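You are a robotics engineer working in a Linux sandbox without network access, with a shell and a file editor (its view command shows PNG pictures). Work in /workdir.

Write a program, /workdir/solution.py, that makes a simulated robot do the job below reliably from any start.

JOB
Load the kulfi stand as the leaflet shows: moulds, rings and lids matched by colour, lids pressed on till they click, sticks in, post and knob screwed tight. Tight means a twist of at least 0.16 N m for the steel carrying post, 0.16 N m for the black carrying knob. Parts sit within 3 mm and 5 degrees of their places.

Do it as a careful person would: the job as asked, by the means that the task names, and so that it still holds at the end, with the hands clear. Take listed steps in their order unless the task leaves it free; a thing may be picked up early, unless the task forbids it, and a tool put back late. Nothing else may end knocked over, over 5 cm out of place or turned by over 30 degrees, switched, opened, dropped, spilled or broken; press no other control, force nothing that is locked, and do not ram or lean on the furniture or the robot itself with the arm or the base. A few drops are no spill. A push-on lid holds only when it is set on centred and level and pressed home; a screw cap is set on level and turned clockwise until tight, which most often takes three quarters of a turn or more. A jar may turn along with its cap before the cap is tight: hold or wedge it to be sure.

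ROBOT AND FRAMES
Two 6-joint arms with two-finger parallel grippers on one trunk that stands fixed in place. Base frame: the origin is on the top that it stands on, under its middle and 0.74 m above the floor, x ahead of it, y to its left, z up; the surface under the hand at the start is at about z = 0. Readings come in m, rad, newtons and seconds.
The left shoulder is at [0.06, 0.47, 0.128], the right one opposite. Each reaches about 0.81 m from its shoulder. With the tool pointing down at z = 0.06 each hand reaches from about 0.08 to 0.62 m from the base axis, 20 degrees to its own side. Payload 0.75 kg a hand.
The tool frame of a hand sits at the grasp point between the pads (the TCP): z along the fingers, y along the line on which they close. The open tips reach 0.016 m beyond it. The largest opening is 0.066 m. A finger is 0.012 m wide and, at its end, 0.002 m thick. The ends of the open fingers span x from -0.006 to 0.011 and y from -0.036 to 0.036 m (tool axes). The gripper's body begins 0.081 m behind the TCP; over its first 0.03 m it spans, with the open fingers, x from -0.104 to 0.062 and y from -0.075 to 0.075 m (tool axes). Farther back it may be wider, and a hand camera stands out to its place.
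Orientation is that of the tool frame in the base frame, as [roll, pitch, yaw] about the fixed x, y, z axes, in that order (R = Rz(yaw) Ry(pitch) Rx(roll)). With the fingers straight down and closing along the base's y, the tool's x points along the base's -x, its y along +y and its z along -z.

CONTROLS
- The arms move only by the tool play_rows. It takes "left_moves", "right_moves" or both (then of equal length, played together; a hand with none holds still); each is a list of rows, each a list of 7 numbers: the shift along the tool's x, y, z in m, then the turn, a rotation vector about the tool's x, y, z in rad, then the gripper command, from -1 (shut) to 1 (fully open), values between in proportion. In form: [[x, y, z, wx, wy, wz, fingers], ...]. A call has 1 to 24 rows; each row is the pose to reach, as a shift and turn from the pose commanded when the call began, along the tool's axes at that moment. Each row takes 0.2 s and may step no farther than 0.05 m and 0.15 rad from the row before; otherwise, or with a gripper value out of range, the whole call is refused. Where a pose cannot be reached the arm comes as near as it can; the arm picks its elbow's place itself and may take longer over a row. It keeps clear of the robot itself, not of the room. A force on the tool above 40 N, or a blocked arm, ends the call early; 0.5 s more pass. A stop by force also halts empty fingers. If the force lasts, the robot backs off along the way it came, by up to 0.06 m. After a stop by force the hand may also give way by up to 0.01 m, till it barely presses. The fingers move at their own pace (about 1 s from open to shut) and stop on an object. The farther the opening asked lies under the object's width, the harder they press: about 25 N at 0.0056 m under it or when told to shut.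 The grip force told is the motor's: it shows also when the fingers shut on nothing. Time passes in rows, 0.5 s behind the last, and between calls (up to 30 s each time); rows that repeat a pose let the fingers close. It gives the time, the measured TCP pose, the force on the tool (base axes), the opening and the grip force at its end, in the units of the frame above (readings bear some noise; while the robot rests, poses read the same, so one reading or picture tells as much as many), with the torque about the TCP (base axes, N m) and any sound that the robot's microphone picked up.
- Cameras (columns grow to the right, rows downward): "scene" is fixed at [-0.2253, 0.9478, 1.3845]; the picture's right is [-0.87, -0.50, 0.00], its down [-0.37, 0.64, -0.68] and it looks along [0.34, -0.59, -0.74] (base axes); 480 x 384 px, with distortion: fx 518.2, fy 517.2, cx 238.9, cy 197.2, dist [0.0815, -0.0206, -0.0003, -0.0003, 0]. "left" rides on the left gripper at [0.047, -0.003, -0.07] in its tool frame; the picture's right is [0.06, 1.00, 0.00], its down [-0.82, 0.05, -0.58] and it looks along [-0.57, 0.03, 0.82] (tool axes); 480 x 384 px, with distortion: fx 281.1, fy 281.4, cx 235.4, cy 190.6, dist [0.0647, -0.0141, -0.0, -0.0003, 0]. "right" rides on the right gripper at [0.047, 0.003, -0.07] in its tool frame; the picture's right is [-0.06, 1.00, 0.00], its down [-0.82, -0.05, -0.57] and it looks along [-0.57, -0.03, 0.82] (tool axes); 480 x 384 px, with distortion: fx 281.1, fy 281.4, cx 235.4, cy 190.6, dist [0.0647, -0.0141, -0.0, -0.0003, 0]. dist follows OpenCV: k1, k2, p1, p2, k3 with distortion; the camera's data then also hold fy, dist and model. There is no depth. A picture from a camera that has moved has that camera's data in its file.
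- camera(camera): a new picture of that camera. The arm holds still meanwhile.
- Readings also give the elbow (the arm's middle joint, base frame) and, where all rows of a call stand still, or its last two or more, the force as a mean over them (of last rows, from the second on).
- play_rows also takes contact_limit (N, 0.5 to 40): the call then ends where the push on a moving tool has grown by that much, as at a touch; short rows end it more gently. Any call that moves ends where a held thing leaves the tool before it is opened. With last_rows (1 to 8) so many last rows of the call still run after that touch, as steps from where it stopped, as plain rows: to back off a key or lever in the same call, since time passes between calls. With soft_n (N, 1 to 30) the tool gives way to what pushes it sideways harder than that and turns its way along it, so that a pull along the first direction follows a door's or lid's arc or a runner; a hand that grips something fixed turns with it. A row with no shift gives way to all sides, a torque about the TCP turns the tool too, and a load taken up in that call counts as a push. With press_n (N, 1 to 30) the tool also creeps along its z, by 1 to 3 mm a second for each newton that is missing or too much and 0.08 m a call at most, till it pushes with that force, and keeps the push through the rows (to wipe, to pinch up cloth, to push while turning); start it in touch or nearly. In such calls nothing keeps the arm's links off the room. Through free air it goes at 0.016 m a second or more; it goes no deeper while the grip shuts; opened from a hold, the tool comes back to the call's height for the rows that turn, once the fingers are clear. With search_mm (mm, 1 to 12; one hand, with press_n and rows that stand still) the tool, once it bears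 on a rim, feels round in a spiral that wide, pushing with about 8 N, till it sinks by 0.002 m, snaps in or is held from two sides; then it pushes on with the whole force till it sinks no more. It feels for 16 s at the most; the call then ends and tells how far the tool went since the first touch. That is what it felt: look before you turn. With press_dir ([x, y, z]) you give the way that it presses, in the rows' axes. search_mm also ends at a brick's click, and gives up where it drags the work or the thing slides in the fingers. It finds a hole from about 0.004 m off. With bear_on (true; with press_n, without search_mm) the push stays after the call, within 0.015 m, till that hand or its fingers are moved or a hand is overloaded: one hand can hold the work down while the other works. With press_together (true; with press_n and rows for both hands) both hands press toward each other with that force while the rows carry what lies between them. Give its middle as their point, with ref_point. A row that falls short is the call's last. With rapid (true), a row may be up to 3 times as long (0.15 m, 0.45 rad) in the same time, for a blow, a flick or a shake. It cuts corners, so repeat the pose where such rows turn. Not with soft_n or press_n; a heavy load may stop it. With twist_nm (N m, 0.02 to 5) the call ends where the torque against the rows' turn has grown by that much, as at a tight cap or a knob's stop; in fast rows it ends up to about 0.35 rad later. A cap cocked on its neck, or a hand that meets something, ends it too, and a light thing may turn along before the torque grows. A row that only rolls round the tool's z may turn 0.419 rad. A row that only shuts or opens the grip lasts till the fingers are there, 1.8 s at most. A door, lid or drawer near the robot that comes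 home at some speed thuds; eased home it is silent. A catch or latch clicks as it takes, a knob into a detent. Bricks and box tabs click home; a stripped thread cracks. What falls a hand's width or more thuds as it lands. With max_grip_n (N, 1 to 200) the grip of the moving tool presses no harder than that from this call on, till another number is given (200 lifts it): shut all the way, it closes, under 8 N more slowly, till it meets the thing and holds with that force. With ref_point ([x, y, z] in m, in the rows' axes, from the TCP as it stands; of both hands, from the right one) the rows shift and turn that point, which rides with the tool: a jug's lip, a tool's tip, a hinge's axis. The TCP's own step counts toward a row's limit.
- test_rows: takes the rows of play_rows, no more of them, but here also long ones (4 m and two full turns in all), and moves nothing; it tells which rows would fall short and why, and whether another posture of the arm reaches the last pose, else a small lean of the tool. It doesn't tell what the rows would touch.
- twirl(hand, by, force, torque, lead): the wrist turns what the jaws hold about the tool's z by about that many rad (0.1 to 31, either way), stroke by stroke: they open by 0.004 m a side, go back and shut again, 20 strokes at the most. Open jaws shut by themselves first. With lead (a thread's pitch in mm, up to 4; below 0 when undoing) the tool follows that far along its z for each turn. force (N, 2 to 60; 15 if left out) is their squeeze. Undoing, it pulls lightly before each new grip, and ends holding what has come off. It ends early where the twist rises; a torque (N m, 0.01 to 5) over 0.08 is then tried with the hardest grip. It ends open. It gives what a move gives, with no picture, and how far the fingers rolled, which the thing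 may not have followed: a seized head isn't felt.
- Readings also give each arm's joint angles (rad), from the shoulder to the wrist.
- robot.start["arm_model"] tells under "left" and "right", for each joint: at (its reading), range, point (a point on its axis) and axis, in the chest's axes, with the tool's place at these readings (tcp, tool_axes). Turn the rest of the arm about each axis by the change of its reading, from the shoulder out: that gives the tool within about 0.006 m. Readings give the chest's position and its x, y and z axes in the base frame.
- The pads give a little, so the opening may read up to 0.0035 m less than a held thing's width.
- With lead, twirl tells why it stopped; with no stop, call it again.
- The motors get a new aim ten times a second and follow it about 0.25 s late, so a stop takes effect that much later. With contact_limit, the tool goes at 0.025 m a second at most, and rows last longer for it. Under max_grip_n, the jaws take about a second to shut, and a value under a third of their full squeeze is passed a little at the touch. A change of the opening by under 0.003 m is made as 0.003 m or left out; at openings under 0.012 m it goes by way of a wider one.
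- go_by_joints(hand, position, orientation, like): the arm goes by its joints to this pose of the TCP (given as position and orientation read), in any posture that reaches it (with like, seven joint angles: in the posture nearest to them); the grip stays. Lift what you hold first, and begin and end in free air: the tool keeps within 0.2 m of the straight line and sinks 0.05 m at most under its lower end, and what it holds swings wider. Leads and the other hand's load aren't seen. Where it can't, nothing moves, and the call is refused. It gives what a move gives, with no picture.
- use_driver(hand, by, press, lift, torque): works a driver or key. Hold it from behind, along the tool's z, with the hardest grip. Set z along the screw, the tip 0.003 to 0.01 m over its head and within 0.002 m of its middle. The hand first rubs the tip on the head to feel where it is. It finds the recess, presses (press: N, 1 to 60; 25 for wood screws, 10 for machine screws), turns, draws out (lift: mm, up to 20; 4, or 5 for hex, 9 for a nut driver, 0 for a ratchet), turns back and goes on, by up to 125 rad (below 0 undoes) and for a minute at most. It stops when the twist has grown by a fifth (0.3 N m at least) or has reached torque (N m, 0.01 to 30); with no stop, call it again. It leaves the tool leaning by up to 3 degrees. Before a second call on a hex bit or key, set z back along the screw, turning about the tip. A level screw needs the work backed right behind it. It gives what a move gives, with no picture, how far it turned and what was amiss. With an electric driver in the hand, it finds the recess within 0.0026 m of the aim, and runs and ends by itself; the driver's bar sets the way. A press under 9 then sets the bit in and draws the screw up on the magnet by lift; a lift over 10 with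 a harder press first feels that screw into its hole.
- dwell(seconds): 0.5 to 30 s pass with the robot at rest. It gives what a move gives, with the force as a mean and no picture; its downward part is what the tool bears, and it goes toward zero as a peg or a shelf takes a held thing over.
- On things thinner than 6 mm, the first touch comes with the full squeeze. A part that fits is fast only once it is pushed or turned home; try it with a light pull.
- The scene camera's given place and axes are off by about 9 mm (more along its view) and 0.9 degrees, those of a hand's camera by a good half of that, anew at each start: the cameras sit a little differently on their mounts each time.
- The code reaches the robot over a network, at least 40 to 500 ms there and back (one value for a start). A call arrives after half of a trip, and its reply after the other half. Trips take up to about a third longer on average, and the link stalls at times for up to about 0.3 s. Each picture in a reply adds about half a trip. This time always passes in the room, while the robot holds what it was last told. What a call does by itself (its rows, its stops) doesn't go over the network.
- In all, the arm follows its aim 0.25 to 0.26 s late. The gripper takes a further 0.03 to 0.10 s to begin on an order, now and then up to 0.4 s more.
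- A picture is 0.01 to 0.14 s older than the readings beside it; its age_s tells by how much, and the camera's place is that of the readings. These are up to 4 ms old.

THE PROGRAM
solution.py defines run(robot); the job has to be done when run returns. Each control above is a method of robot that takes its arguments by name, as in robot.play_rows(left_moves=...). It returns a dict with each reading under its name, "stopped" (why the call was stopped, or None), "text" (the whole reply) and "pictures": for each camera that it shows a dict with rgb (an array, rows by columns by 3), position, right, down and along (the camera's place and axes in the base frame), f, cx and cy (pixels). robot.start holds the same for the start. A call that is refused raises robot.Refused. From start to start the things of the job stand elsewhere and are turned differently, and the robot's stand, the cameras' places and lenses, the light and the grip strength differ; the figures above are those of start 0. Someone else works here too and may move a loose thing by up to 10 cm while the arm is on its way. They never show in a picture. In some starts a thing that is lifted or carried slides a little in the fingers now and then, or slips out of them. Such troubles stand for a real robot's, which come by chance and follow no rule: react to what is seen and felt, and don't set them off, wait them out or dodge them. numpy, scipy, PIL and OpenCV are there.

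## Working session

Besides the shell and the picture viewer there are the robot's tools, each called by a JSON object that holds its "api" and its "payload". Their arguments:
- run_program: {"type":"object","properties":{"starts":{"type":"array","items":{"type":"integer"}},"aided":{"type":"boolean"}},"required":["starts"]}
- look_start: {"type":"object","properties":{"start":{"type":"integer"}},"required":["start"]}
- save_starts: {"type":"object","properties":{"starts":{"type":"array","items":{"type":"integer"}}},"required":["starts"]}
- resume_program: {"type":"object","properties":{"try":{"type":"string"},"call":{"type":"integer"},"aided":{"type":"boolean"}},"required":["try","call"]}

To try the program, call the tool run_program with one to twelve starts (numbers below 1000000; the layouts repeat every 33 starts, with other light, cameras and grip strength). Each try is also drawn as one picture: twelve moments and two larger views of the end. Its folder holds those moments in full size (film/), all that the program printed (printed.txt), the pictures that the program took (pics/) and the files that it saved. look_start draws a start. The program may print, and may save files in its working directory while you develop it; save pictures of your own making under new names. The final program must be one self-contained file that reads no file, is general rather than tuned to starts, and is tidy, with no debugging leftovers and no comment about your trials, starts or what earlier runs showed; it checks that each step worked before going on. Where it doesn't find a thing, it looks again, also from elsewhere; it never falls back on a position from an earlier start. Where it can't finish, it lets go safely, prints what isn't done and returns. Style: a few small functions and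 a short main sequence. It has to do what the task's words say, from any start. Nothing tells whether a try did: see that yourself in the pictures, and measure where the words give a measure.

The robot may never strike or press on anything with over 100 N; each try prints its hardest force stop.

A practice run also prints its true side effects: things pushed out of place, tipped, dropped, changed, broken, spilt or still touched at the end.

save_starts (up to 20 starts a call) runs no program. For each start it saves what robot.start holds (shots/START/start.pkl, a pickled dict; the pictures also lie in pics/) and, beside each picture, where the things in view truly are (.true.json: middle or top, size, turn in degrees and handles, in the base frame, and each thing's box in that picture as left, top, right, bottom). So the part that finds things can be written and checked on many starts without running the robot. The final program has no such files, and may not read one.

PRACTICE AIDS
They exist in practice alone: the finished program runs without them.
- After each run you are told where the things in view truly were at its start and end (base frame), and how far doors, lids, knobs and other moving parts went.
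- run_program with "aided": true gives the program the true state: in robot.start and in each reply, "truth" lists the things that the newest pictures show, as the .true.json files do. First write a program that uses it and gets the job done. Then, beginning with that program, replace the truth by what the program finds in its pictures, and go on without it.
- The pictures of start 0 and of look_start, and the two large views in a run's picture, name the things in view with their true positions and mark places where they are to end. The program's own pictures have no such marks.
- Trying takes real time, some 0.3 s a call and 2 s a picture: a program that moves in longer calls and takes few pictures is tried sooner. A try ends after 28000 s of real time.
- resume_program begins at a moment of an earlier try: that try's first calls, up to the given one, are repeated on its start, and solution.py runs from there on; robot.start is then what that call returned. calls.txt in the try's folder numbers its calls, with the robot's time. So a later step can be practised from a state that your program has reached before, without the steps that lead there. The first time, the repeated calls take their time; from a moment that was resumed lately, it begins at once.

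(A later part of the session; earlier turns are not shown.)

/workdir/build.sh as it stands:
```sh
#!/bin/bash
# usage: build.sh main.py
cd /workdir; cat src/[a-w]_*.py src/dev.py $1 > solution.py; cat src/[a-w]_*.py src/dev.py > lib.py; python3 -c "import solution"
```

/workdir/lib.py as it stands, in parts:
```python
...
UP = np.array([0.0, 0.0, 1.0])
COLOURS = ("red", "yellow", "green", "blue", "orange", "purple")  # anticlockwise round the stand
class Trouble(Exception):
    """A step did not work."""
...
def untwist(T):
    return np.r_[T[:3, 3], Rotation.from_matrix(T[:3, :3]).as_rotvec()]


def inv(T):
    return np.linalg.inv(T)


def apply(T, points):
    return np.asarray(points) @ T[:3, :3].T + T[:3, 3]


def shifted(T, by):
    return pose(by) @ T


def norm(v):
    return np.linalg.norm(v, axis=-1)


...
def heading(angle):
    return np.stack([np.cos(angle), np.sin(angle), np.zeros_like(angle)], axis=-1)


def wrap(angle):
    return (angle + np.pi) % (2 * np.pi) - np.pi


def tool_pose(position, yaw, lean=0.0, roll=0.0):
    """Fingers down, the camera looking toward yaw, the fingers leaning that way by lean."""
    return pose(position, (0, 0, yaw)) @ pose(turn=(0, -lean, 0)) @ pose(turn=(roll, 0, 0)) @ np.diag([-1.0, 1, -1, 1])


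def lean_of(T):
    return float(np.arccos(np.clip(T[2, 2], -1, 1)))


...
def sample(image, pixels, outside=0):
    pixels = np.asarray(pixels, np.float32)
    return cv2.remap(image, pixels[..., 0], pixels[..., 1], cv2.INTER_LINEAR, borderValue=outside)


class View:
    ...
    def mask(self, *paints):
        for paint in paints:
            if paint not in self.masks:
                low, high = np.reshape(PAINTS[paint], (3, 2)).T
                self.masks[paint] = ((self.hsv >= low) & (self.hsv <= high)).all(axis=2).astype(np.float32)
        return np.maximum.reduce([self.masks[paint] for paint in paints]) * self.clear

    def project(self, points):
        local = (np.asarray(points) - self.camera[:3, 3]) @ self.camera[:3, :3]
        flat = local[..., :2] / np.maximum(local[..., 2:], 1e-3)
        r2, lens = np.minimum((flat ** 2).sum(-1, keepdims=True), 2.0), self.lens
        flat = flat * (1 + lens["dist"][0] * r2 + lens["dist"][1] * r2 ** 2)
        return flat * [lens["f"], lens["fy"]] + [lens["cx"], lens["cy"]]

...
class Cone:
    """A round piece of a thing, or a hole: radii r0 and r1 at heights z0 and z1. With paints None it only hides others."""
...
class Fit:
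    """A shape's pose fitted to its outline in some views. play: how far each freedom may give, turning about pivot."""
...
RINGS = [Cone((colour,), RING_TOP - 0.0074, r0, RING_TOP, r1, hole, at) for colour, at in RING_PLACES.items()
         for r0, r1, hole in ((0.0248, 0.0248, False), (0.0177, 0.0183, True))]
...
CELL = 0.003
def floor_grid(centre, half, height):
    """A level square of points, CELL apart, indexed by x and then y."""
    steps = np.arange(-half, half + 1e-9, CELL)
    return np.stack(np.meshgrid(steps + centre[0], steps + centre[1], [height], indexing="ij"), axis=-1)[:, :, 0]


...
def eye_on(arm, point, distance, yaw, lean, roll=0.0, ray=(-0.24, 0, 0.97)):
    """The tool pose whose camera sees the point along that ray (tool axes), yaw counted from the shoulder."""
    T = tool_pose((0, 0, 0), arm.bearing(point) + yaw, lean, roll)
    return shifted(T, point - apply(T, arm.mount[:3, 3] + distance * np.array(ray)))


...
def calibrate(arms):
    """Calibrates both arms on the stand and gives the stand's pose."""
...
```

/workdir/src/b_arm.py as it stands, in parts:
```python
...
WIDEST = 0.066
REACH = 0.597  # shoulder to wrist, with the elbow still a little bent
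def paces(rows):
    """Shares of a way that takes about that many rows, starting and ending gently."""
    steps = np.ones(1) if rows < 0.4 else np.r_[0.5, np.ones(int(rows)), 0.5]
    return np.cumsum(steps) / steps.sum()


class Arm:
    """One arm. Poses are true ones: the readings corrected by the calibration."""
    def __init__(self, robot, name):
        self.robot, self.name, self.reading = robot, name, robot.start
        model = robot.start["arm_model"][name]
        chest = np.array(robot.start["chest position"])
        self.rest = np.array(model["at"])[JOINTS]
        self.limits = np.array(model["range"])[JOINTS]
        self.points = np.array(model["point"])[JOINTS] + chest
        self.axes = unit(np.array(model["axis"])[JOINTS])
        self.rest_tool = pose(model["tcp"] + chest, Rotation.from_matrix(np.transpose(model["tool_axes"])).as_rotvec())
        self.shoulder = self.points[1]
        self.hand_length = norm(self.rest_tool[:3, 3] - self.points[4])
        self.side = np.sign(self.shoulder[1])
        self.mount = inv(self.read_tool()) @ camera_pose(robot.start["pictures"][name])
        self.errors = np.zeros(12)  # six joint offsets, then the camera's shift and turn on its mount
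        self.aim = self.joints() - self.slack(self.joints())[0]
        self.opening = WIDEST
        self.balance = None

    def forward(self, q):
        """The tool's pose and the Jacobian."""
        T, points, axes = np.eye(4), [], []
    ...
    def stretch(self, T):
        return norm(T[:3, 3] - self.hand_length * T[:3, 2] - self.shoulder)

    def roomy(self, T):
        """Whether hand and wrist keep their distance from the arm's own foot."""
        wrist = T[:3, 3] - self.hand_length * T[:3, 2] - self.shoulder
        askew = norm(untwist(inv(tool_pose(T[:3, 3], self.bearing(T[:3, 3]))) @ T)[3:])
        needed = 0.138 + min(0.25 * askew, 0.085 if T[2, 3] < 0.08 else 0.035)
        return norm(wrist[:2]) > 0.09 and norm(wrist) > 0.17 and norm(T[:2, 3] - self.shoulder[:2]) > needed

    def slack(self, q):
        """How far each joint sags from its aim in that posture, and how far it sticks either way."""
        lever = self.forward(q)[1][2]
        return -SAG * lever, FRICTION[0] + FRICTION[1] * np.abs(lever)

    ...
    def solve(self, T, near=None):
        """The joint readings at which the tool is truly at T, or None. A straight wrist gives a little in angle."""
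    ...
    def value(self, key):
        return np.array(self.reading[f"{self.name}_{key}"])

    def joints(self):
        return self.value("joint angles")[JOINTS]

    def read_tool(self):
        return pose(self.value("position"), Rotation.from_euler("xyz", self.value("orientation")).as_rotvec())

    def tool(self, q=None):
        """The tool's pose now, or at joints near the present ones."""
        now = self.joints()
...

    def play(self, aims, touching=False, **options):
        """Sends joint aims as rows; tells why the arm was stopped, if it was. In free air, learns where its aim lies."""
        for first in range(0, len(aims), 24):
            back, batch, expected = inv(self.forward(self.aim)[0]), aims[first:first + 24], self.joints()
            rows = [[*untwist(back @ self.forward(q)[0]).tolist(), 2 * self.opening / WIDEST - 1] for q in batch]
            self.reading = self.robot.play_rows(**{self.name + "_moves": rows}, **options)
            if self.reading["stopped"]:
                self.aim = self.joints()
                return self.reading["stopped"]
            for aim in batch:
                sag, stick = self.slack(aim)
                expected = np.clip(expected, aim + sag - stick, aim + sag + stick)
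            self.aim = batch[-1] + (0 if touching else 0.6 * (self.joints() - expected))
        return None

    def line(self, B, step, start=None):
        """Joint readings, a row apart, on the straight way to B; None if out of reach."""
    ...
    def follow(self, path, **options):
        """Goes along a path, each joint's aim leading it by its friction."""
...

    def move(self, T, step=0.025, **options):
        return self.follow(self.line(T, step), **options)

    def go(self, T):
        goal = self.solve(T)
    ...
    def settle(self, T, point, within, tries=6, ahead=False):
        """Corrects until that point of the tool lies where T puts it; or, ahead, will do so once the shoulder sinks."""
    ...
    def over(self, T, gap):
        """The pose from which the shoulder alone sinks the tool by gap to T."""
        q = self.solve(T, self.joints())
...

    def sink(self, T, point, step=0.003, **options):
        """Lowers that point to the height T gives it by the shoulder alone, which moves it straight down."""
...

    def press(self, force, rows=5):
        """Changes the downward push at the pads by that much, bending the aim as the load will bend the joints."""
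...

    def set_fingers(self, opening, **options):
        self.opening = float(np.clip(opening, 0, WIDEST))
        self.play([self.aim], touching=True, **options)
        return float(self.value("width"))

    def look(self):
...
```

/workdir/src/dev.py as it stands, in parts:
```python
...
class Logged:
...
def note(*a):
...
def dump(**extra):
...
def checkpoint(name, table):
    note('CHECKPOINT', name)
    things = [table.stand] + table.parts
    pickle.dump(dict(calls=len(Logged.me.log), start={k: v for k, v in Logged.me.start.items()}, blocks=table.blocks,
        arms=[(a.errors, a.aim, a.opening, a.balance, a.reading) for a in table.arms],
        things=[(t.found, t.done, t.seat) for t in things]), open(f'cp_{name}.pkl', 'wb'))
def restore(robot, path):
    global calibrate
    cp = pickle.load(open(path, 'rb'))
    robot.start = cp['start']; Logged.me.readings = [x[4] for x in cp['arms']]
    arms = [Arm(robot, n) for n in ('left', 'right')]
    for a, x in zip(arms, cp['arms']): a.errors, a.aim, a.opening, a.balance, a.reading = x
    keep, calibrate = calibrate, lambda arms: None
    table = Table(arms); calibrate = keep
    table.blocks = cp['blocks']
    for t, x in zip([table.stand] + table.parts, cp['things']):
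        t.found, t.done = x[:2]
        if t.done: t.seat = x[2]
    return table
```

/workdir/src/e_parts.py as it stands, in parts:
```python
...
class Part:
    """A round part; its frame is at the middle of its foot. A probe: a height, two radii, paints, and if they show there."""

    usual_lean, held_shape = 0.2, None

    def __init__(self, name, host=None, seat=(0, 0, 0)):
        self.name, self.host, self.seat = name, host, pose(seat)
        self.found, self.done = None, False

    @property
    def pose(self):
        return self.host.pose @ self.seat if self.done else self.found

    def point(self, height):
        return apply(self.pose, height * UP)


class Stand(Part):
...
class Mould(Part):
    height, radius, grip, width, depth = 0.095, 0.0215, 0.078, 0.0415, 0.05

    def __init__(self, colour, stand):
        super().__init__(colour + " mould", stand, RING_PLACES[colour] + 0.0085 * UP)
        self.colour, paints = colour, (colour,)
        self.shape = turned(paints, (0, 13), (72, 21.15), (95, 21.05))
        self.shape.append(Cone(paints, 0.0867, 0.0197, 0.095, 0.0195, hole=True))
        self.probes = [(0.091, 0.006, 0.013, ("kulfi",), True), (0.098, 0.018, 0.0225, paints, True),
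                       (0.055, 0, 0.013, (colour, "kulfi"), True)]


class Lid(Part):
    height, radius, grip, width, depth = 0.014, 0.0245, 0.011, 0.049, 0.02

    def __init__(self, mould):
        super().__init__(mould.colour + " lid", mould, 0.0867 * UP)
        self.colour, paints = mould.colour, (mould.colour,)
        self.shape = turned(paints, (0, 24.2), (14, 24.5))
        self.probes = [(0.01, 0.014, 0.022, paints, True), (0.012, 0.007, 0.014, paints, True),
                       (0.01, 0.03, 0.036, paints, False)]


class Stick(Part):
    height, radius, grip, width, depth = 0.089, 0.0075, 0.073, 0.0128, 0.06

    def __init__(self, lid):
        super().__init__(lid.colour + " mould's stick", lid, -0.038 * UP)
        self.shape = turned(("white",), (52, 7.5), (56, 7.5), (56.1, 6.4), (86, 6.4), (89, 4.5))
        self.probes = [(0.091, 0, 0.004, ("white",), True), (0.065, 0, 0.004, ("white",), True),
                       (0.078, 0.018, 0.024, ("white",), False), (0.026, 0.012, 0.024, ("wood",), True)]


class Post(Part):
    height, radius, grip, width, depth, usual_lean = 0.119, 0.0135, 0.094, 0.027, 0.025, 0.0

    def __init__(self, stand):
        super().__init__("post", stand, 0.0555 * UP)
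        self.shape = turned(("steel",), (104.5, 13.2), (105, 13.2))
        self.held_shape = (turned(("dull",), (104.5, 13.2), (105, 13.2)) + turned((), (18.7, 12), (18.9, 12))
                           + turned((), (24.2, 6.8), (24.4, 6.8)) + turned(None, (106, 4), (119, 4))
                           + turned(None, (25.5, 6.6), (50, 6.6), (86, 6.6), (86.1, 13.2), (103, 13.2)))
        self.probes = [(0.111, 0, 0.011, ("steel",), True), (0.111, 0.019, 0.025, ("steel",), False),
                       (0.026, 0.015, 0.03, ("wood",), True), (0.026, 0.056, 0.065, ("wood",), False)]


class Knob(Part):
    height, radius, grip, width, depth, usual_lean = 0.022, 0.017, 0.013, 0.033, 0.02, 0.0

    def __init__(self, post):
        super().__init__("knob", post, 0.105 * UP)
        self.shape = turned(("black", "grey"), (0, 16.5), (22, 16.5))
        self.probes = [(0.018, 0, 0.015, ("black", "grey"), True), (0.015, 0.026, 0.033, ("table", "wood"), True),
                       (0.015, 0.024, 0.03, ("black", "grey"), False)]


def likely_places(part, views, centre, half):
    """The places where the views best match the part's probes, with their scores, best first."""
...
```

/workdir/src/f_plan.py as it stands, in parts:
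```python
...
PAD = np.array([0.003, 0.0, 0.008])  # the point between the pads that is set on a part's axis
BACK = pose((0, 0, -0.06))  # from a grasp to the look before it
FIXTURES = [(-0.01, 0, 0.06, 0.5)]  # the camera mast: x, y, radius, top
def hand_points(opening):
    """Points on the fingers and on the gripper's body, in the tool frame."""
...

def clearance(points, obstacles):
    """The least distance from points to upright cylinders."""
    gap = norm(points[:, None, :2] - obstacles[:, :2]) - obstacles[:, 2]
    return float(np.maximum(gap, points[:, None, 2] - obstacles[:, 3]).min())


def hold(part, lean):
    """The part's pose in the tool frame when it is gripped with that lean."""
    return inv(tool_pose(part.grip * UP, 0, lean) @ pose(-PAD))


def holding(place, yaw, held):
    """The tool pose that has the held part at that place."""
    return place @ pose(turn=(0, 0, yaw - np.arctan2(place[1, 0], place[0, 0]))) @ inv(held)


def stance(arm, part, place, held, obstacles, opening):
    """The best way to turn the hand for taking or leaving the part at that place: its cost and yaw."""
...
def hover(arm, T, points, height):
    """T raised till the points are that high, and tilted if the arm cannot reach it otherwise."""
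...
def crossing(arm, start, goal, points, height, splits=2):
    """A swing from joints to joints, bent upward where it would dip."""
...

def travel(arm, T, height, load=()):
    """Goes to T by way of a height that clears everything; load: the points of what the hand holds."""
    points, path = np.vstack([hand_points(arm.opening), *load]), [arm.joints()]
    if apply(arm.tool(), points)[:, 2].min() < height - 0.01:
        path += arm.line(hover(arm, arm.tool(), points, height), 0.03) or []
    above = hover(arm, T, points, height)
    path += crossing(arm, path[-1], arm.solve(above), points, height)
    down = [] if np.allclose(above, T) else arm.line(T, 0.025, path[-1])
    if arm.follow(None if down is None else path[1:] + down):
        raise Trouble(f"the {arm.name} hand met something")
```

```bash
cd /workdir
python3 - <<'E'
s=open('src/e_parts.py').read()
s=s.replace("stand, 0.0555 * UP","stand, 0.0524 * UP")
s=s.replace('''    def point(self, height):
        return apply(self.pose, height * UP)
''','''    @property
    def place(self):
        return self.host.pose @ self.seat

    def point(self, height):
        return apply(self.pose, height * UP)
''')
open('src/e_parts.py','w').write(s)
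s=open('src/b_arm.py').read()
s=s.replace('''        self.balance = None
''','''        self.balance = None
        self.load, self.held = None, None  # the part in the fingers and its pose in the tool frame
        self.sounds = ""
''')
s=s.replace('''            if self.reading["stopped"]:
                self.aim = self.joints()''','''            self.sounds += self.reading.get("heard", "")
            if self.reading["stopped"]:
                self.aim = self.joints()''')
s=s.replace('''    def set_fingers(''','''    def ease(self):
        """Takes away whatever push the arm still exerts."""
        return self.play(np.linspace(self.aim, self.joints() - self.slack(self.joints())[0], 4)[1:], touching=True)

    def twist_felt(self):
        """The torque against a clockwise turn of the tool, joint friction included."""
        torques = [self.robot.dwell(seconds=0.5)[self.name + "_torque"] for _ in range(2)] + [self.value("torque")]
        return -float(np.mean(torques, axis=0) @ self.read_tool()[:3, 2])

    def set_fingers(''')
s=s.replace('''    def move(self, T, step=0.025, **options):
        return self.follow(self.line(T, step), **options)
''','''    def move(self, T, step=0.025, **options):
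        if self.follow(self.line(T, step), **options):
            raise Trouble(f"the {self.name} hand met something or lost its load")
''')
open('src/b_arm.py','w').write(s)

s=open('src/f_plan.py').read()
s=s.replace('''def holding(place, yaw, held):
    """The tool pose that has the held part at that place."""
    return place @ pose(turn=(0, 0, yaw - np.arctan2(place[1, 0], place[0, 0]))) @ inv(held)
''','''def facing(place, yaw):
    return place @ pose(turn=(0, 0, yaw - np.arctan2(place[1, 0], place[0, 0])))


def holding(place, yaw, held):
    """The tool pose that has the held part at that place."""
    return facing(place, yaw) @ inv(held)
''')
s=s.replace('''def clearance(''','''def bulk(arm):
    """Points on the hand and on its load, in the tool frame."""
    if arm.load is None:
        return hand_points(arm.opening)
    rim = arm.load.radius * heading(np.arange(8) * np.pi / 4)
    return np.vstack([hand_points(arm.load.width), apply(arm.held, np.vstack([rim, rim + arm.load.height * UP]))])


def clearance(''')
a=s.index("def travel(")
s=s[:a]+'''def travel(arm, T, height):
    """Goes to T by way of a height that clears everything."""
    points, path = bulk(arm), [arm.joints()]
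    if apply(arm.tool(), points)[:, 2].min() < height - 0.01:
        path += arm.line(hover(arm, arm.tool(), points, height), 0.03) or []
    above = hover(arm, T, points, height)
    path += crossing(arm, path[-1], arm.solve(above), points, height)
    down = [] if np.allclose(above, T) else arm.line(T, 0.025, path[-1])
    if arm.follow(None if down is None else path[1:] + down):
        raise Trouble(f"the {arm.name} hand met something or lost its load")


def overview(arm, point, height, ray=(-0.24, 0, 0.97), lean=0.0, turn=0.0, distance=0.16):
    """A pose from which the point shows along that ray, with the hand and its load above that height."""
    for change, share in itertools.product(sorted(np.arange(-0.7, 1.1, 0.07), key=abs), (1, 0.5, 0)):
        T = eye_on(arm, point, distance, turn * share, lean + change, ray=ray)
        back = -T[:3, :3] @ ray
        T = shifted(T, back * max(0.0, height - apply(T, bulk(arm))[:, 2].min()) / max(back[2], 0.1))
        if arm.stretch(T) < REACH - 0.005 and arm.roomy(T) and arm.solve(T) is not None:
            return T
    raise Trouble(f"the {arm.name} arm cannot look there")
'''
open('src/f_plan.py','w').write(s)
E
cat > src/g_work.py <<'E'


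# ---------------------------------------------------------------- the table and what stands on it

class Table:
    """The stand, the parts, and where they were last seen."""

    def __init__(self, arms):
        self.left, self.right = self.arms = arms
        self.stand = Stand(None)
        self.moulds = [Mould(colour, self.stand) for colour in COLOURS]
        self.lids = [Lid(mould) for mould in self.moulds]
        self.sticks = [Stick(lid) for lid in self.lids]
        self.post = Post(self.stand)
        self.knob = Knob(self.post)
        self.parts = [*self.moulds, *self.lids, *self.sticks, self.post, self.knob]
        self.blocks, self.bare, self.busy = {}, {}, None

    def arm_for(self, part):
        return self.right if isinstance(part, (Lid, Stick)) else self.left

    def obstacles(self, *but):
        things = [thing for thing in (self.stand, *self.parts) if thing.pose is not None and thing not in but]
        feet = [(*arm.shoulder[:2], radius, top) for arm in self.arms for radius, top in ((0.1, 0.025), (0.065, 0.16))]
        return np.vstack([FIXTURES, feet, *self.blocks.values(),
                          [(*thing.point(thing.height)[:2], thing.radius, thing.point(thing.height)[2]) for thing in things]])

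    def safe_height(self):
        return max([0.125] + [part.point(part.height)[2] for part in self.parts if part.done]) + 0.025

    def go(self, arm, T):
        """Takes that hand to T, once the other is out of the way."""
        if self.busy not in (None, arm):
            travel(self.busy, parked(self.busy), self.safe_height())
        self.busy = arm
        travel(arm, T, self.safe_height())

    def survey(self, arm, shift=0.0):
        """Looks over the arm's half of the table and notes where its parts, the wooden blocks and free room are."""
        views = []
        for radius, bearings in ((0.17, (1.8, 1.1, 0.4)), (0.36, (0.1, 0.65, 1.2, 1.7)), (0.54, (1.35, 0.85, 0.35))):
            for bearing in bearings:
                spot = arm.shoulder * [1, 1, 0] + radius * heading(-arm.side * (bearing + shift))
                self.go(arm, overview(arm, spot, self.safe_height(), lean=(radius - 0.45) * 0.9, distance=0.38))
                views.append(arm.look())
        centre = (0.25, 0.25 * arm.side)
        wanted = [part for part in self.parts if self.arm_for(part) is arm and not part.done]
        sticks = [part for part in wanted if isinstance(part, Stick)]
        for group in [[part] for part in wanted if part not in sticks] + [sticks] * bool(sticks):
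            places = [(place, score) for place, score in likely_places(group[0], views, centre, 0.39)
                      if norm(place - self.stand.point(0)) > self.stand.radius]
            note("survey", group[0].name, [(p[:2].round(3).tolist(), round(float(s), 2)) for p, s in places[:len(group) + 1]])
            for part, (place, _) in itertools.zip_longest(group, places[:len(group)], fillvalue=(None, 0)):
                part.found = None if place is None else pose(place)
        self.blocks[arm.name] = np.array([(x, y, 0.01, 0.032) for x, y, _ in painted(views, centre, "wood", 0.028, 0)]).reshape(-1, 4)
        self.bare[arm.name] = painted(views, centre, "table", 0, 0.05)
        return views

    def free_spot(self, arm, part):
        """A bare place in easy reach, as far as can be from everything."""
        spots = self.bare[arm.name]
        reach, obstacles = norm(spots[:, :2] - arm.shoulder[:2]), self.obstacles(part)
        scores = [min(clearance(spot[None], obstacles), 0.1) - 0.5 * max(0, abs(r - 0.35) - 0.05) for spot, r in zip(spots, reach)]
        if not scores:
            raise Trouble("no free room on the table")
        return pose(spots[np.argmax(scores)])

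    def fit_stand(self, view, start):
        shape = RINGS[::2] + [Cone(cone.paints, cone.z0, cone.r0, cone.z1, cone.r1, at=apply(inv(self.stand.pose), part.point(0)))
                              for part in self.moulds + self.lids if part.done for cone in part.shape if not cone.hole]
        fit = Fit([view], shape, start, np.array([0.004, 0.004, 0.0003, 0.001, 0.001, 0.04]))
        note("stand", fit.count, round(fit.share, 2), (fit.change * 1e3).round(1), fit.pose[:3, 3])
        return fit

    def see_stand(self, view):
        """Brings the stand's pose up to date; tells whether it shows about where it was."""
        level = facing(pose(self.stand.point(0) * [1, 1, 0]), np.arctan2(self.stand.pose[1, 0], self.stand.pose[0, 0]))
        fit = self.fit_stand(view, level)
        if fit.count > 50 and fit.share > 0.25:
            self.stand.found = fit.pose
        return self.stand.found is fit.pose


def painted(views, centre, paint, height, margin):
    """Points of the table over which, at that height and for a margin around, the paint shows."""
    grid = floor_grid(centre, 0.39, height)[::4, ::4]
    hits, shown = (sum(sample(image(view), view.project(grid)) for view in views)
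                   for image in (lambda view: view.mask(paint), lambda view: view.clear))
    size = 2 * int(margin / (4 * CELL)) + 1
    return grid[cv2.erode((hits > 0.5 * shown + 0.2).astype(np.uint8), np.ones((size, size))) > 0]


def parked(arm):
    place = arm.shoulder * [1, 1, 0] + [0.3, 0.04 * arm.side, 0.27]
    return tool_pose(place, arm.bearing(place), 0.15)
E
cat > src/h_carry.py <<'E'


# ---------------------------------------------------------------- taking and carrying

def measure(part, views, start, shift=0.004, tilt=0.0):
    """The part's pose near start, or None if it does not show there."""
    fit = Fit(views, part.shape, start, np.array([shift, shift, 0.003, tilt, tilt, 0]), (12, 8, 5, 3, 2), part.grip)
    note("measure", part.name, fit.count, round(fit.share, 2), (fit.change * 1e3).round(1), fit.pose[:3, 3])
    return fit.pose if fit.share > 0.35 and fit.count > 12 else None


def gripping(arm, part):
    return -0.006 < arm.value("width") - part.width < 0.003


def check_grip(arm, view):
    """Measures how the load sits in the fingers now; gives how far its foot has shifted."""
    part, before = arm.load, arm.held
    if not gripping(arm, part):
        raise Trouble("it has left the fingers")
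    play = np.array([0.004, 0.002, 0.004, 0.02, 0.06, 0])
    fit = max((Fit([view], part.held_shape or part.shape, shifted(view.tool @ before, -slid * UP), play, (9, 6, 4, 3, 2), part.grip)
               for slid in (0, -0.005, 0.006, 0.012)), key=lambda fit: fit.count)
    note("in hand", part.name, fit.count, round(fit.share, 2), (untwist(pose(-part.grip*UP)@inv(view.tool@before)@fit.pose@pose(part.grip*UP)) * 1e3).round(1), "w", view.width)
    if fit.share > 0.35:
        arm.held = inv(view.tool) @ fit.pose
    return norm(arm.held[:3, 3] - before[:3, 3])


def locate(table, arm, part):
    """Looks at the part where it was last seen; if it is not there, looks for it."""
    for turn, shift in ((0, None), (0, 0.0), (0.9, None), (0, 0.25), (-0.9, -0.2)):
        if shift is not None:
            table.survey(arm, shift)
        if part.pose is not None:
            table.go(arm, overview(arm, part.point(part.grip), table.safe_height(), turn=turn))
            view = arm.look()
            seen = measure(part, [view], part.pose, 0.01, part.wobble)
            if seen is not None:
                part.found = seen
                return view
    raise Trouble("it is nowhere to be seen")


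def plan(table, arm, part, place):
    """The hold that best suits both taking the part and leaving it at place: cost, hold and the yaw for taking."""
    best = (np.inf, None, None)
    for lean in sorted(np.arange(0, 1.05, 0.05), key=part.awkwardness):
        held, cost = hold(part, lean), part.awkwardness(lean)
        if cost < best[0]:
            cost += stance(arm, part, place, held, table.obstacles(part, part.host), part.width + 0.01)[0]
        if cost < best[0]:
            more, yaw = stance(arm, part, part.pose, held, table.obstacles(part), min(WIDEST, part.width + 0.02))
            if cost + more < best[0]:
                best, chosen = (cost + more, held, yaw), lean
    note("plan", part.name, "cost", best[0], *(() if best[1] is None else ("lean", chosen, "turn", best[2] - arm.bearing(part.pose[:3, 3]))))
    return best


def take(table, arm, part, held, yaw, views):
    table.go(arm, holding(part.pose, yaw, held) @ BACK)
    seen = measure(part, views + [arm.look()], part.pose, 0.004, part.wobble)
    if seen is None:
        raise Trouble("it has been moved")
    part.found, T = seen, holding(seen, yaw, held)
    arm.move(T @ pose((0, 0, -0.025)))
    arm.settle(T @ pose((0, 0, -0.025)), PAD, 0.0015)
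    arm.move(T, 0.007)
    note("at", arm.settle(T, PAD, 0.0013, 3) * 1e3)
    held = inv(arm.tool()) @ facing(seen, yaw)
    note("grip", arm.set_fingers(0), arm.value("finger_force"))
    if not gripping(arm, part):
        let_go(arm, part)
        raise Trouble("the fingers missed it")
    arm.load, arm.held = part, shifted(held, -apply(held, part.grip * UP) * [0, 1, 0])
    arm.move(shifted(arm.tool(), part.depth * UP), 0.012)


def let_go(arm, part):
    """Opens the fingers and draws them back."""
    arm.ease()
    arm.set_fingers(max(part.width + 0.01, arm.value("width") + 0.008))
    arm.load = None
    arm.move(arm.tool() @ BACK, 0.015)


def leaving_yaw(table, arm, place):
    part = arm.load
    cost, yaw = stance(arm, part, place, arm.held, table.obstacles(part, part.host), part.width + 0.01)
    if yaw is None:
        raise Trouble("its place is out of reach")
    note("leave", cost, yaw - arm.bearing(place[:3, 3]))
    return yaw


def set_down(table, arm):
    """Stands the load on a free spot of the table."""
    part = arm.load
    spot = table.free_spot(arm, part)
    yaw = leaving_yaw(table, arm, spot)
    table.go(arm, shifted(holding(spot, yaw, arm.held), 0.04 * UP))
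    check_grip(arm, arm.look())
    T = holding(spot, yaw, arm.held)
    arm.move(shifted(T, 0.008 * UP), 0.01)
    arm.sink(shifted(T, -0.002 * UP), arm.held[:3, 3])
    part.found = pose((arm.tool() @ arm.held)[:3, 3] * [1, 1, 0])
    let_go(arm, part)


def fetch(table, arm, part):
    """Picks the part up so that it can go to its place; by way of a free spot if one hold cannot do both."""
    for relay in (True, False):
        arm.opening = min(WIDEST, part.width + 0.02)
        view = locate(table, arm, part)
        direct = plan(table, arm, part, part.place)
        aside = plan(table, arm, part, table.free_spot(arm, part)) if relay and part.stands and direct[0] > 2 else (np.inf,)
        cost, held, yaw = direct if direct[0] <= aside[0] + 1.5 else aside
        if held is None:
            raise Trouble("it is out of reach")
        take(table, arm, part, held, yaw, [view] * bool(part.wobble))
        if held is direct[1]:
            return
        set_down(table, arm)


def bring(table, arm):
    """Carries the load to just above its place, measuring both; gives the tool pose that has it in place."""
    part = arm.load
    yaw = leaving_yaw(table, arm, part.place)
    lean = lean_of(holding(part.place, yaw, arm.held) @ np.diag([-1, 1, -1, 1]))
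    mouth = apply(part.place, part.entry * UP)
    table.go(arm, overview(arm, mouth, table.safe_height(), part.sight, lean, yaw - arm.bearing(mouth)))
    view = arm.look()
    check_grip(arm, view)
    if not table.see_stand(view):
        refind_stand(table, arm)
        raise Trouble("the stand has been moved")
    place = part.place
    if isinstance(part, (Lid, Stick)):
        host = measure(part.host, [view], part.host.pose)
        place = shifted(place, 0 if host is None else (host[:3, 3] - part.host.point(0)) * [1, 1, 0])
    for _ in range(3):
        T = shifted(holding(place, yaw, arm.held), part.entry * UP)
        arm.move(arm.over(T, 0.025))
        arm.move(arm.over(T, 0.009), 0.006)
        if check_grip(arm, arm.look()) < 0.003:
            break
    T = holding(place, yaw, arm.held)
    note("over", arm.settle(shifted(T, part.entry * UP), arm.held[:3, 3], 0.0007, ahead=True) * 1e3, above(arm, T))
    return T


def above(arm, T):
    """How far the load's foot is from where T has it."""
    return apply(arm.tool(), arm.held[:3, 3]) - apply(T, arm.held[:3, 3])


def refind_stand(table, arm):
    note("REFIND STAND")
E
cat > src/i_put.py <<'E'


# ---------------------------------------------------------------- putting the parts in place

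def confirm(table, arm, part):
    """Looks at the part that was just let go; notes it as done if it sits in its place."""
    view = arm.look()
    table.see_stand(view)
    seen = measure(part, [view], part.place, 0.004, 0.04)
    part.found = part.place if seen is None else seen
    if seen is None or norm(apply(seen, part.grip * UP) - apply(part.place, part.grip * UP)) > 0.004:
        raise Trouble("it does not sit in its place")
    part.done = True


def seat_mould(table, arm, mould, T):
    arm.move(shifted(T, 0.008 * UP), 0.008, touching=True)
    arm.sink(T, arm.held[:3, 3])
    note("in", above(arm, T) * 1e3, arm.value("contact_force"))
    let_go(arm, mould)
    confirm(table, arm, mould)


def press_till_snap(arm, most, give):
    """Presses harder and harder, till a snap is heard, the hand has sunk by give, or the force is at its most."""
    start = arm.tool()[2, 3]
    for _ in range(int(most / 2.5)):
        if "snap" in arm.sounds or start - arm.tool()[2, 3] > give or arm.press(2.5, 1):
            break
        note("  press", _, start - arm.tool()[2, 3], arm.value("contact_force"))
    return "snap" in arm.sounds


def press_lid(table, arm, lid, T):
    arm.sounds = ""
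    arm.sink(shifted(T, 0.002 * UP), arm.held[:3, 3])
    note("in", above(arm, T) * 1e3, arm.value("contact_force"))
    snapped = press_till_snap(arm, 25, above(arm, T)[2] + 0.003)
    let_go(arm, lid)
    if not snapped:
        raise Trouble("it did not click")
    confirm(table, arm, lid)


def enter(arm, T, depth):
    """Lowers the load till its foot is that deep past the mouth of its place; lifts it again if it lands on the rim."""
    goal = arm.load.entry - depth
    for extra in (0, 0.003):
        arm.sink(shifted(T, (goal - extra) * UP), arm.held[:3, 3])
        note("enter", above(arm, T) * 1e3, arm.value("contact_force"))
        if above(arm, T)[2] < goal + 0.003:
            return
    arm.ease()
    arm.move(shifted(arm.tool(), 0.02 * UP), 0.008)
    raise Trouble("it did not go in")


def push_stick(table, arm, stick, T):
    enter(arm, T, 0.011)
    arm.move(shifted(T, 0.002 * UP), 0.006, touching=True)
    note("in", above(arm, T) * 1e3, arm.value("contact_force"))
    for k in range(4):
        arm.press(2.5, 1); note("  press", above(arm, T) * 1e3, arm.value("contact_force"))
    check_grip(arm, arm.look())
    let_go(arm, stick)
    confirm(table, arm, stick)


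def stroke_for(table, arm, part):
    """The least lean that lets the arm turn the part a good way: lean, and the yaws from start to end of a stroke."""
    for lean in np.arange(0, 0.9, 0.05):
        held, middle = hold(part, lean, 0.0015 if lean == 0 else 0.003), arm.bearing(part.place[:3, 3])
        for half in np.arange(2.7 if lean == 0 else 1.2, 0.75, -0.1):
            ends = [shifted(holding(part.place, middle + turn, held), 0.004 * UP) for turn in (half, -half)]
            if all(arm.stretch(T) < REACH and arm.solve(T) is not None for T in ends):
                return lean, middle + np.linspace(half, -half, int(half / 0.11) + 1)
    return np.inf, None


def grip_in_place(table, arm, part, held, yaw, rise):
    """Closes the fingers on a part that sits on its thread, that far above its place."""
    if not table.see_stand(arm.look()):
        raise Trouble("the stand has been moved")
    T = holding(shifted(part.place, rise * UP), yaw, held)
    arm.move(T, 0.007)
    note("regrip", arm.settle(T, PAD, 0.001, 4) * 1e3)
    arm.set_fingers(0)
    if not gripping(arm, part):
        let_go(arm, part)
        raise Trouble("the fingers missed it")


def tighten(table, arm, part, lean, yaw):
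    """Takes a fresh, centred grip and turns on in small steps; tells whether the twist rose well over what is asked."""
    arm.ease()
    arm.set_fingers(part.width + 0.014)
    arm.move(holding(part.place, yaw, hold(part, lean)), 0.01)
    arm.play([arm.aim + 0.04 * CLOCKWISE])
    idle = arm.twist_felt()
    grip_in_place(table, arm, part, hold(part, lean), yaw - 0.04, 0)
    twists = []
    while len(twists) < 14 and max(twists, default=0) < 1.4 * TIGHT and gripping(arm, part):
        arm.play([arm.aim + 0.025 * CLOCKWISE], touching=True)
        twists.append(arm.twist_felt() - idle)
    note("tighten", idle, np.round(twists, 2))
    return max(twists, default=0) > 1.2 * TIGHT


def screw_tight(table, part):
    """Turns the part down stroke by stroke, with the arm that has to lean less."""
    (lean, yaws), arm = min(((stroke_for(table, arm, part), arm) for arm in table.arms), key=lambda choice: choice[0][0])
    if yaws is None:
        raise Trouble("it is out of reach")
    note("screw", arm.name, lean, yaws[0] - yaws[-1])
    held, turned_by = hold(part, lean, 0.0015 if lean == 0 else 0.003), 0.0
    arm.opening = part.width + 0.014
    middle = holding(part.place, yaws.mean(), held)
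    table.go(arm, hover(arm, middle, bulk(arm), part.point(part.height)[2] + 0.01))
    arm.move(shifted(middle, THREAD * UP), 0.01)
    while turned_by < 60:
        rise = max(0.0, THREAD - turned_by * PITCH)
        arm.follow(arc(arm, part, held, yaws[0], rise))
        grip_in_place(table, arm, part, held, yaws[0], rise)
        stopped = arm.follow(arc(arm, part, held, yaws[-1], max(0.0, rise - np.ptp(yaws) * PITCH)), touching=True, twist_nm=0.12)
        turned_by += wrap(yaws.mean() - yaw_of(arm)) + np.ptp(yaws) / 2
        note("stroke", stopped, turned_by, arm.value("torque"), arm.value("contact_force"), arm.value("width"), apply(inv(arm.tool()), apply(part.place, part.grip * UP)) * 1e3)
        if stopped and tighten(table, arm, part, lean, yaws.mean()):
            let_go(arm, part)
            return
        arm.ease()
        arm.set_fingers(part.width + 0.014)
    let_go(arm, part)
    raise Trouble("it does not get tight")


def yaw_of(arm):
    across = arm.tool()[:3, 1]
    return np.arctan2(-across[0], across[1])


def arc(arm, part, held, yaw, rise):
    """Joints that turn the hand about the part's axis to that yaw, ending that far above its place."""
    middle = arm.bearing(part.place[:3, 3])
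    start, path = middle + wrap(yaw_of(arm) - middle), [arm.joints()]
    first = apply(arm.tool(), held[:3, 3])[2] - part.place[2, 3]
    for share in paces(abs(yaw - start) / (0.2 if lean_of(-held) < 0.01 else 0.09)):
        place = shifted(part.place, (first + share * (rise - first)) * UP)
        path.append(arm.solve(holding(place, start + share * (yaw - start), held), path[-1]))
        if path[-1] is None:
            return None
    return path[1:]


def screw_on(table, arm, part, T):
    enter(arm, T, part.entry - THREAD + 0.001)
    let_go(arm, part)
    part.done = True
    screw_tight(table, part)


def load(table, part, put):
    """Brings one part to its place; starts over from what it then sees whenever a step does not work."""
    arm = table.arm_for(part)
    for _ in range(6):
        try:
            if arm.load is None or not gripping(arm, part):
                arm.load = None
                fetch(table, arm, part)
            return put(table, arm, part, bring(table, arm))
        except Trouble as trouble:
            note(f"TROUBLE {part.name}: {trouble}")
            print(f"{part.name}: {trouble}")
    raise Trouble(f"giving up on the {part.name}")
E
python3 - <<'E'
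s=open('/workdir/src/i_put.py').read()
s=s.replace('''# ---------------------------------------------------------------- putting the parts in place
''','''# ---------------------------------------------------------------- putting the parts in place

TIGHT = 0.16  # N m
THREAD, PITCH = 0.005, 0.00125 / (2 * np.pi)  # how far post and knob are screwed down, and how far per rad
CLOCKWISE = np.array([0, 0, 0, 0, 0, -1.0])

''')
open('/workdir/src/i_put.py','w').write(s)
s=open('/workdir/src/f_plan.py').read()
s=s.replace('''def hold(part, lean):''','''def hold(part, lean, across=PAD[0]):''').replace("tool_pose(part.grip * UP, 0, lean) @ pose(-PAD))","tool_pose(part.grip * UP, 0, lean) @ pose((-across, 0, -PAD[2])))")
open('/workdir/src/f_plan.py','w').write(s)
s=open('/workdir/src/e_parts.py').read()
s=s.replace('''    usual_lean, held_shape = 0.2, None
''','''    usual_lean, held_shape, wobble, stands = 0.2, None, 0.0, True
    sight = (-0.13, 0, 0.99)  # the line of sight that passes the part when it is held
''')
s=s.replace('''    def point(self, height):''','''    def awkwardness(self, lean):
        return 1.5 * abs(lean - self.usual_lean)

    def point(self, height):''')
s=s.replace("height, radius, grip, width, depth = 0.095, 0.0215, 0.078, 0.0415, 0.05","height, radius, grip, width, depth, entry = 0.095, 0.0215, 0.077, 0.0415, 0.05, 0.039")
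s=s.replace("height, radius, grip, width, depth = 0.014, 0.0245, 0.011, 0.049, 0.02","height, radius, grip, width, depth, entry = 0.014, 0.0245, 0.011, 0.049, 0.02, 0.008")
s=s.replace("height, radius, grip, width, depth = 0.089, 0.0075, 0.073, 0.0128, 0.06","height, radius, grip, width, depth, entry = 0.089, 0.0075, 0.071, 0.0128, 0.035, 0.052\n    wobble, stands = 0.03, False")
s=s.replace("height, radius, grip, width, depth, usual_lean = 0.119, 0.0135, 0.094, 0.027, 0.025, 0.0","height, radius, grip, width, depth, entry = 0.119, 0.0135, 0.094, 0.026, 0.025, 0.016\n    usual_lean, stands = 0.0, False")
s=s.replace("height, radius, grip, width, depth, usual_lean = 0.022, 0.017, 0.013, 0.033, 0.02, 0.0","height, radius, grip, width, depth, entry = 0.022, 0.017, 0.011, 0.033, 0.02, 0.014\n    usual_lean = 0.0")
open('/workdir/src/e_parts.py','w').write(s)
s=open('/workdir/src/dev.py').read()
s=s.replace("blocks=table.blocks,","blocks=table.blocks, bare=table.bare, busy=table.arms.index(table.busy),")
s=s.replace('''    keep, calibrate = calibrate, lambda arms: None
    table = Table(arms); calibrate = keep
    table.blocks = cp['blocks']''','''    table = Table(arms)
    table.blocks, table.bare, table.busy = cp['blocks'], cp['bare'], arms[cp['busy']]''').replace("    global calibrate\n","")
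s=s.replace("        if t.done: t.seat = x[2]\n","")
open('/workdir/src/dev.py','w').write(s)
E
cat > ex/full.py <<'E'
RESUME = None
def run(robot):
    robot = Logged(robot)
    try:
        if RESUME: table = restore(robot, RESUME); arms = table.arms
        else:
            arms = [Arm(robot, n) for n in ('left', 'right')]
            table = Table(arms)
            table.stand.found = calibrate(arms)
            table.survey(table.right); table.survey(table.left)
            checkpoint('surveyed', table)
        for name, group, put in (('moulds', table.moulds, seat_mould), ('lids', table.lids, press_lid), ('sticks', table.sticks, push_stick), ('post', [table.post], screw_on), ('knob', [table.knob], screw_on)):
            shoulder = table.arm_for(group[0]).shoulder
            for part in sorted(group, key=lambda part: -norm(part.place[:3, 3] - shoulder)):
                if not part.done: note('=====', part.name); load(table, part, put)
            checkpoint(name, table)
            if name == STOP: break
        table.go(table.busy, parked(table.busy))
    except Trouble as t:
        note('FAILED', t); print('FAILED', t)
    finally:
        dump(errors=[a.errors for a in arms])
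STOP = 'lids'
E
./build.sh ex/full.py
```

```text
(no output)
```

{"api": "run_program", "payload": {"starts": [4,18]}}

```text
start 4: the program ran to its end; ended at 423 s after 258 calls; force stops 0; side effects: ku lid orange is still touched; picture: runs/021_start4/film.png
truly, at the start (base frame, m): kulfi stand middle [0.279, 0.042, 0.034], turned 179.0 degrees; red kulfi mould middle [0.31, 0.251, 0.054], turned -102.0 degrees; kulfi stick middle [0.362, -0.154, 0.051], turned -87.0 degrees; yellow kulfi mould middle [0.019, 0.29, 0.048], turned -106.0 degrees; kulfi stick middle [0.365, -0.209, 0.051], turned -87.0 degrees; green kulfi mould middle [0.384, 0.235, 0.054], turned -102.0 degrees; kulfi stick middle [0.368, -0.264, 0.051], turned -87.0 degrees; blue kulfi mould middle [0.107, 0.216, 0.048], turned -56.0 degrees; kulfi stick middle [0.421, -0.151, 0.051], turned -87.0 degrees; orange kulfi mould middle [0.327, 0.329, 0.054], turned -102.0 degrees; kulfi stick middle [0.424, -0.206, 0.051], turned -87.0 degrees; purple kulfi mould middle [0.401, 0.313, 0.054], turned -102.0 degrees; kulfi stick middle [0.427, -0.261, 0.051], turned -87.0 degrees; red mould lid middle [0.241, -0.224, 0.007], turned -96.0 degrees; yellow mould lid middle [0.029, -0.168, 0.007], turned 152.0 degrees; green mould lid middle [0.142, -0.115, 0.007], turned -107.0 degrees
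truly, at the end (base frame, m): kulfi stand middle [0.279, 0.042, 0.034], turned 179.0 degrees; red kulfi mould middle [0.211, 0.044, 0.056], turned -132.0 degrees; kulfi stick middle [0.362, -0.154, 0.051], turned -87.0 degrees; yellow kulfi mould middle [0.244, -0.016, 0.056], turned -55.0 degrees; kulfi stick middle [0.365, -0.209, 0.051], turned -87.0 degrees; green kulfi mould middle [0.311, -0.017, 0.056], turned -132.0 degrees; kulfi stick middle [0.368, -0.264, 0.051], turned -87.0 degrees; blue kulfi mould middle [0.346, 0.04, 0.056], turned -51.0 degrees; kulfi stick middle [0.421, -0.151, 0.051], turned -87.0 degrees; orange kulfi mould middle [0.314, 0.101, 0.056], turned -129.0 degrees; kulfi stick middle [0.424, -0.206, 0.051], turned -87.0 degrees; purple kulfi mould middle [0.246, 0.102, 0.056], turned -139.0 degrees; kulfi stick middle [0.427, -0.261, 0.051], turned -87.0 degrees; red mould lid middle [0.241, -0.224, 0.007], turned -96.0 degrees; yellow mould lid middle [0.029, -0.168, 0.007], turned 152.0 degrees; green mould lid middle [0.142, -0.115, 0.007], turned -107.0 degrees
green mould: the left hand met something or lost its load
orange lid: the stand has been moved
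orange lid: the stand has been moved
orange lid: the stand has been moved
orange lid: the stand has been moved
orange lid: the stand has been moved
orange lid: the stand has been moved
FAILED giving up on the orange lid

start 18: the program ran to its end; ended at 690 s after 518 calls; force stops 5, the hardest at 60 N; side effects: none; picture: runs/021_start18/film.png
truly, at the start (base frame, m): kulfi stand middle [0.409, 0.077, 0.034], turned -79.0 degrees; red kulfi mould middle [0.37, 0.245, 0.054], turned -90.0 degrees; kulfi stick middle [0.482, -0.118, 0.051], turned -97.0 degrees; yellow kulfi mould middle [0.2, 0.369, 0.048], turned -92.0 degrees; kulfi stick middle [0.475, -0.173, 0.051], turned -97.0 degrees; green kulfi mould middle [0.445, 0.245, 0.054], turned -90.0 degrees; kulfi stick middle [0.469, -0.227, 0.051], turned -97.0 degrees; blue kulfi mould middle [0.137, 0.242, 0.048], turned -53.0 degrees; kulfi stick middle [0.541, -0.125, 0.051], turned -97.0 degrees; orange kulfi mould middle [0.414, 0.397, 0.048], turned 118.0 degrees; kulfi stick middle [0.535, -0.18, 0.051], turned -97.0 degrees; purple kulfi mould middle [0.445, 0.325, 0.054], turned -90.0 degrees; kulfi stick middle [0.528, -0.234, 0.051], turned -97.0 degrees; red mould lid middle [0.38, -0.232, 0.007], turned -105.0 degrees; yellow mould lid middle [0.089, -0.279, 0.007], turned -107.0 degrees; green mould lid middle [0.214, -0.014, 0.007], turned -167.0 degrees
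truly, at the end (base frame, m): kulfi stand middle [0.409, 0.077, 0.034], turned -79.0 degrees; red kulfi mould middle [0.423, 0.009, 0.056], turned -106.0 degrees; kulfi stick middle [0.482, -0.118, 0.051], turned -97.0 degrees; yellow kulfi mould middle [0.473, 0.056, 0.056], turned 87.0 degrees; kulfi stick middle [0.475, -0.173, 0.051], turned -97.0 degrees; green kulfi mould middle [0.461, 0.121, 0.056], turned -105.0 degrees; kulfi stick middle [0.469, -0.227, 0.051], turned -97.0 degrees; blue kulfi mould middle [0.395, 0.143, 0.056], turned -35.0 degrees; kulfi stick middle [0.541, -0.125, 0.051], turned -97.0 degrees; orange kulfi mould middle [0.345, 0.099, 0.056], turned 78.0 degrees; kulfi stick middle [0.535, -0.18, 0.051], turned -97.0 degrees; purple kulfi mould middle [0.358, 0.032, 0.056], turned -128.0 degrees; kulfi stick middle [0.528, -0.234, 0.051], turned -97.0 degrees; red mould lid middle [0.38, -0.232, 0.007], turned -105.0 degrees; yellow mould lid middle [0.089, -0.279, 0.007], turned -107.0 degrees; green mould lid middle [0.461, 0.121, 0.101], turned -150.0 degrees
purple mould: it does not sit in its place
purple mould: it has been moved
purple mould: it does not sit in its place
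blue lid: it did not click
blue lid: the right hand met something or lost its load
blue lid: the right hand met something or lost its load
blue lid: the right hand met something or lost its load
blue lid: the right hand met something or lost its load
blue lid: the right hand met something or lost its load
FAILED giving up on the blue lid
```

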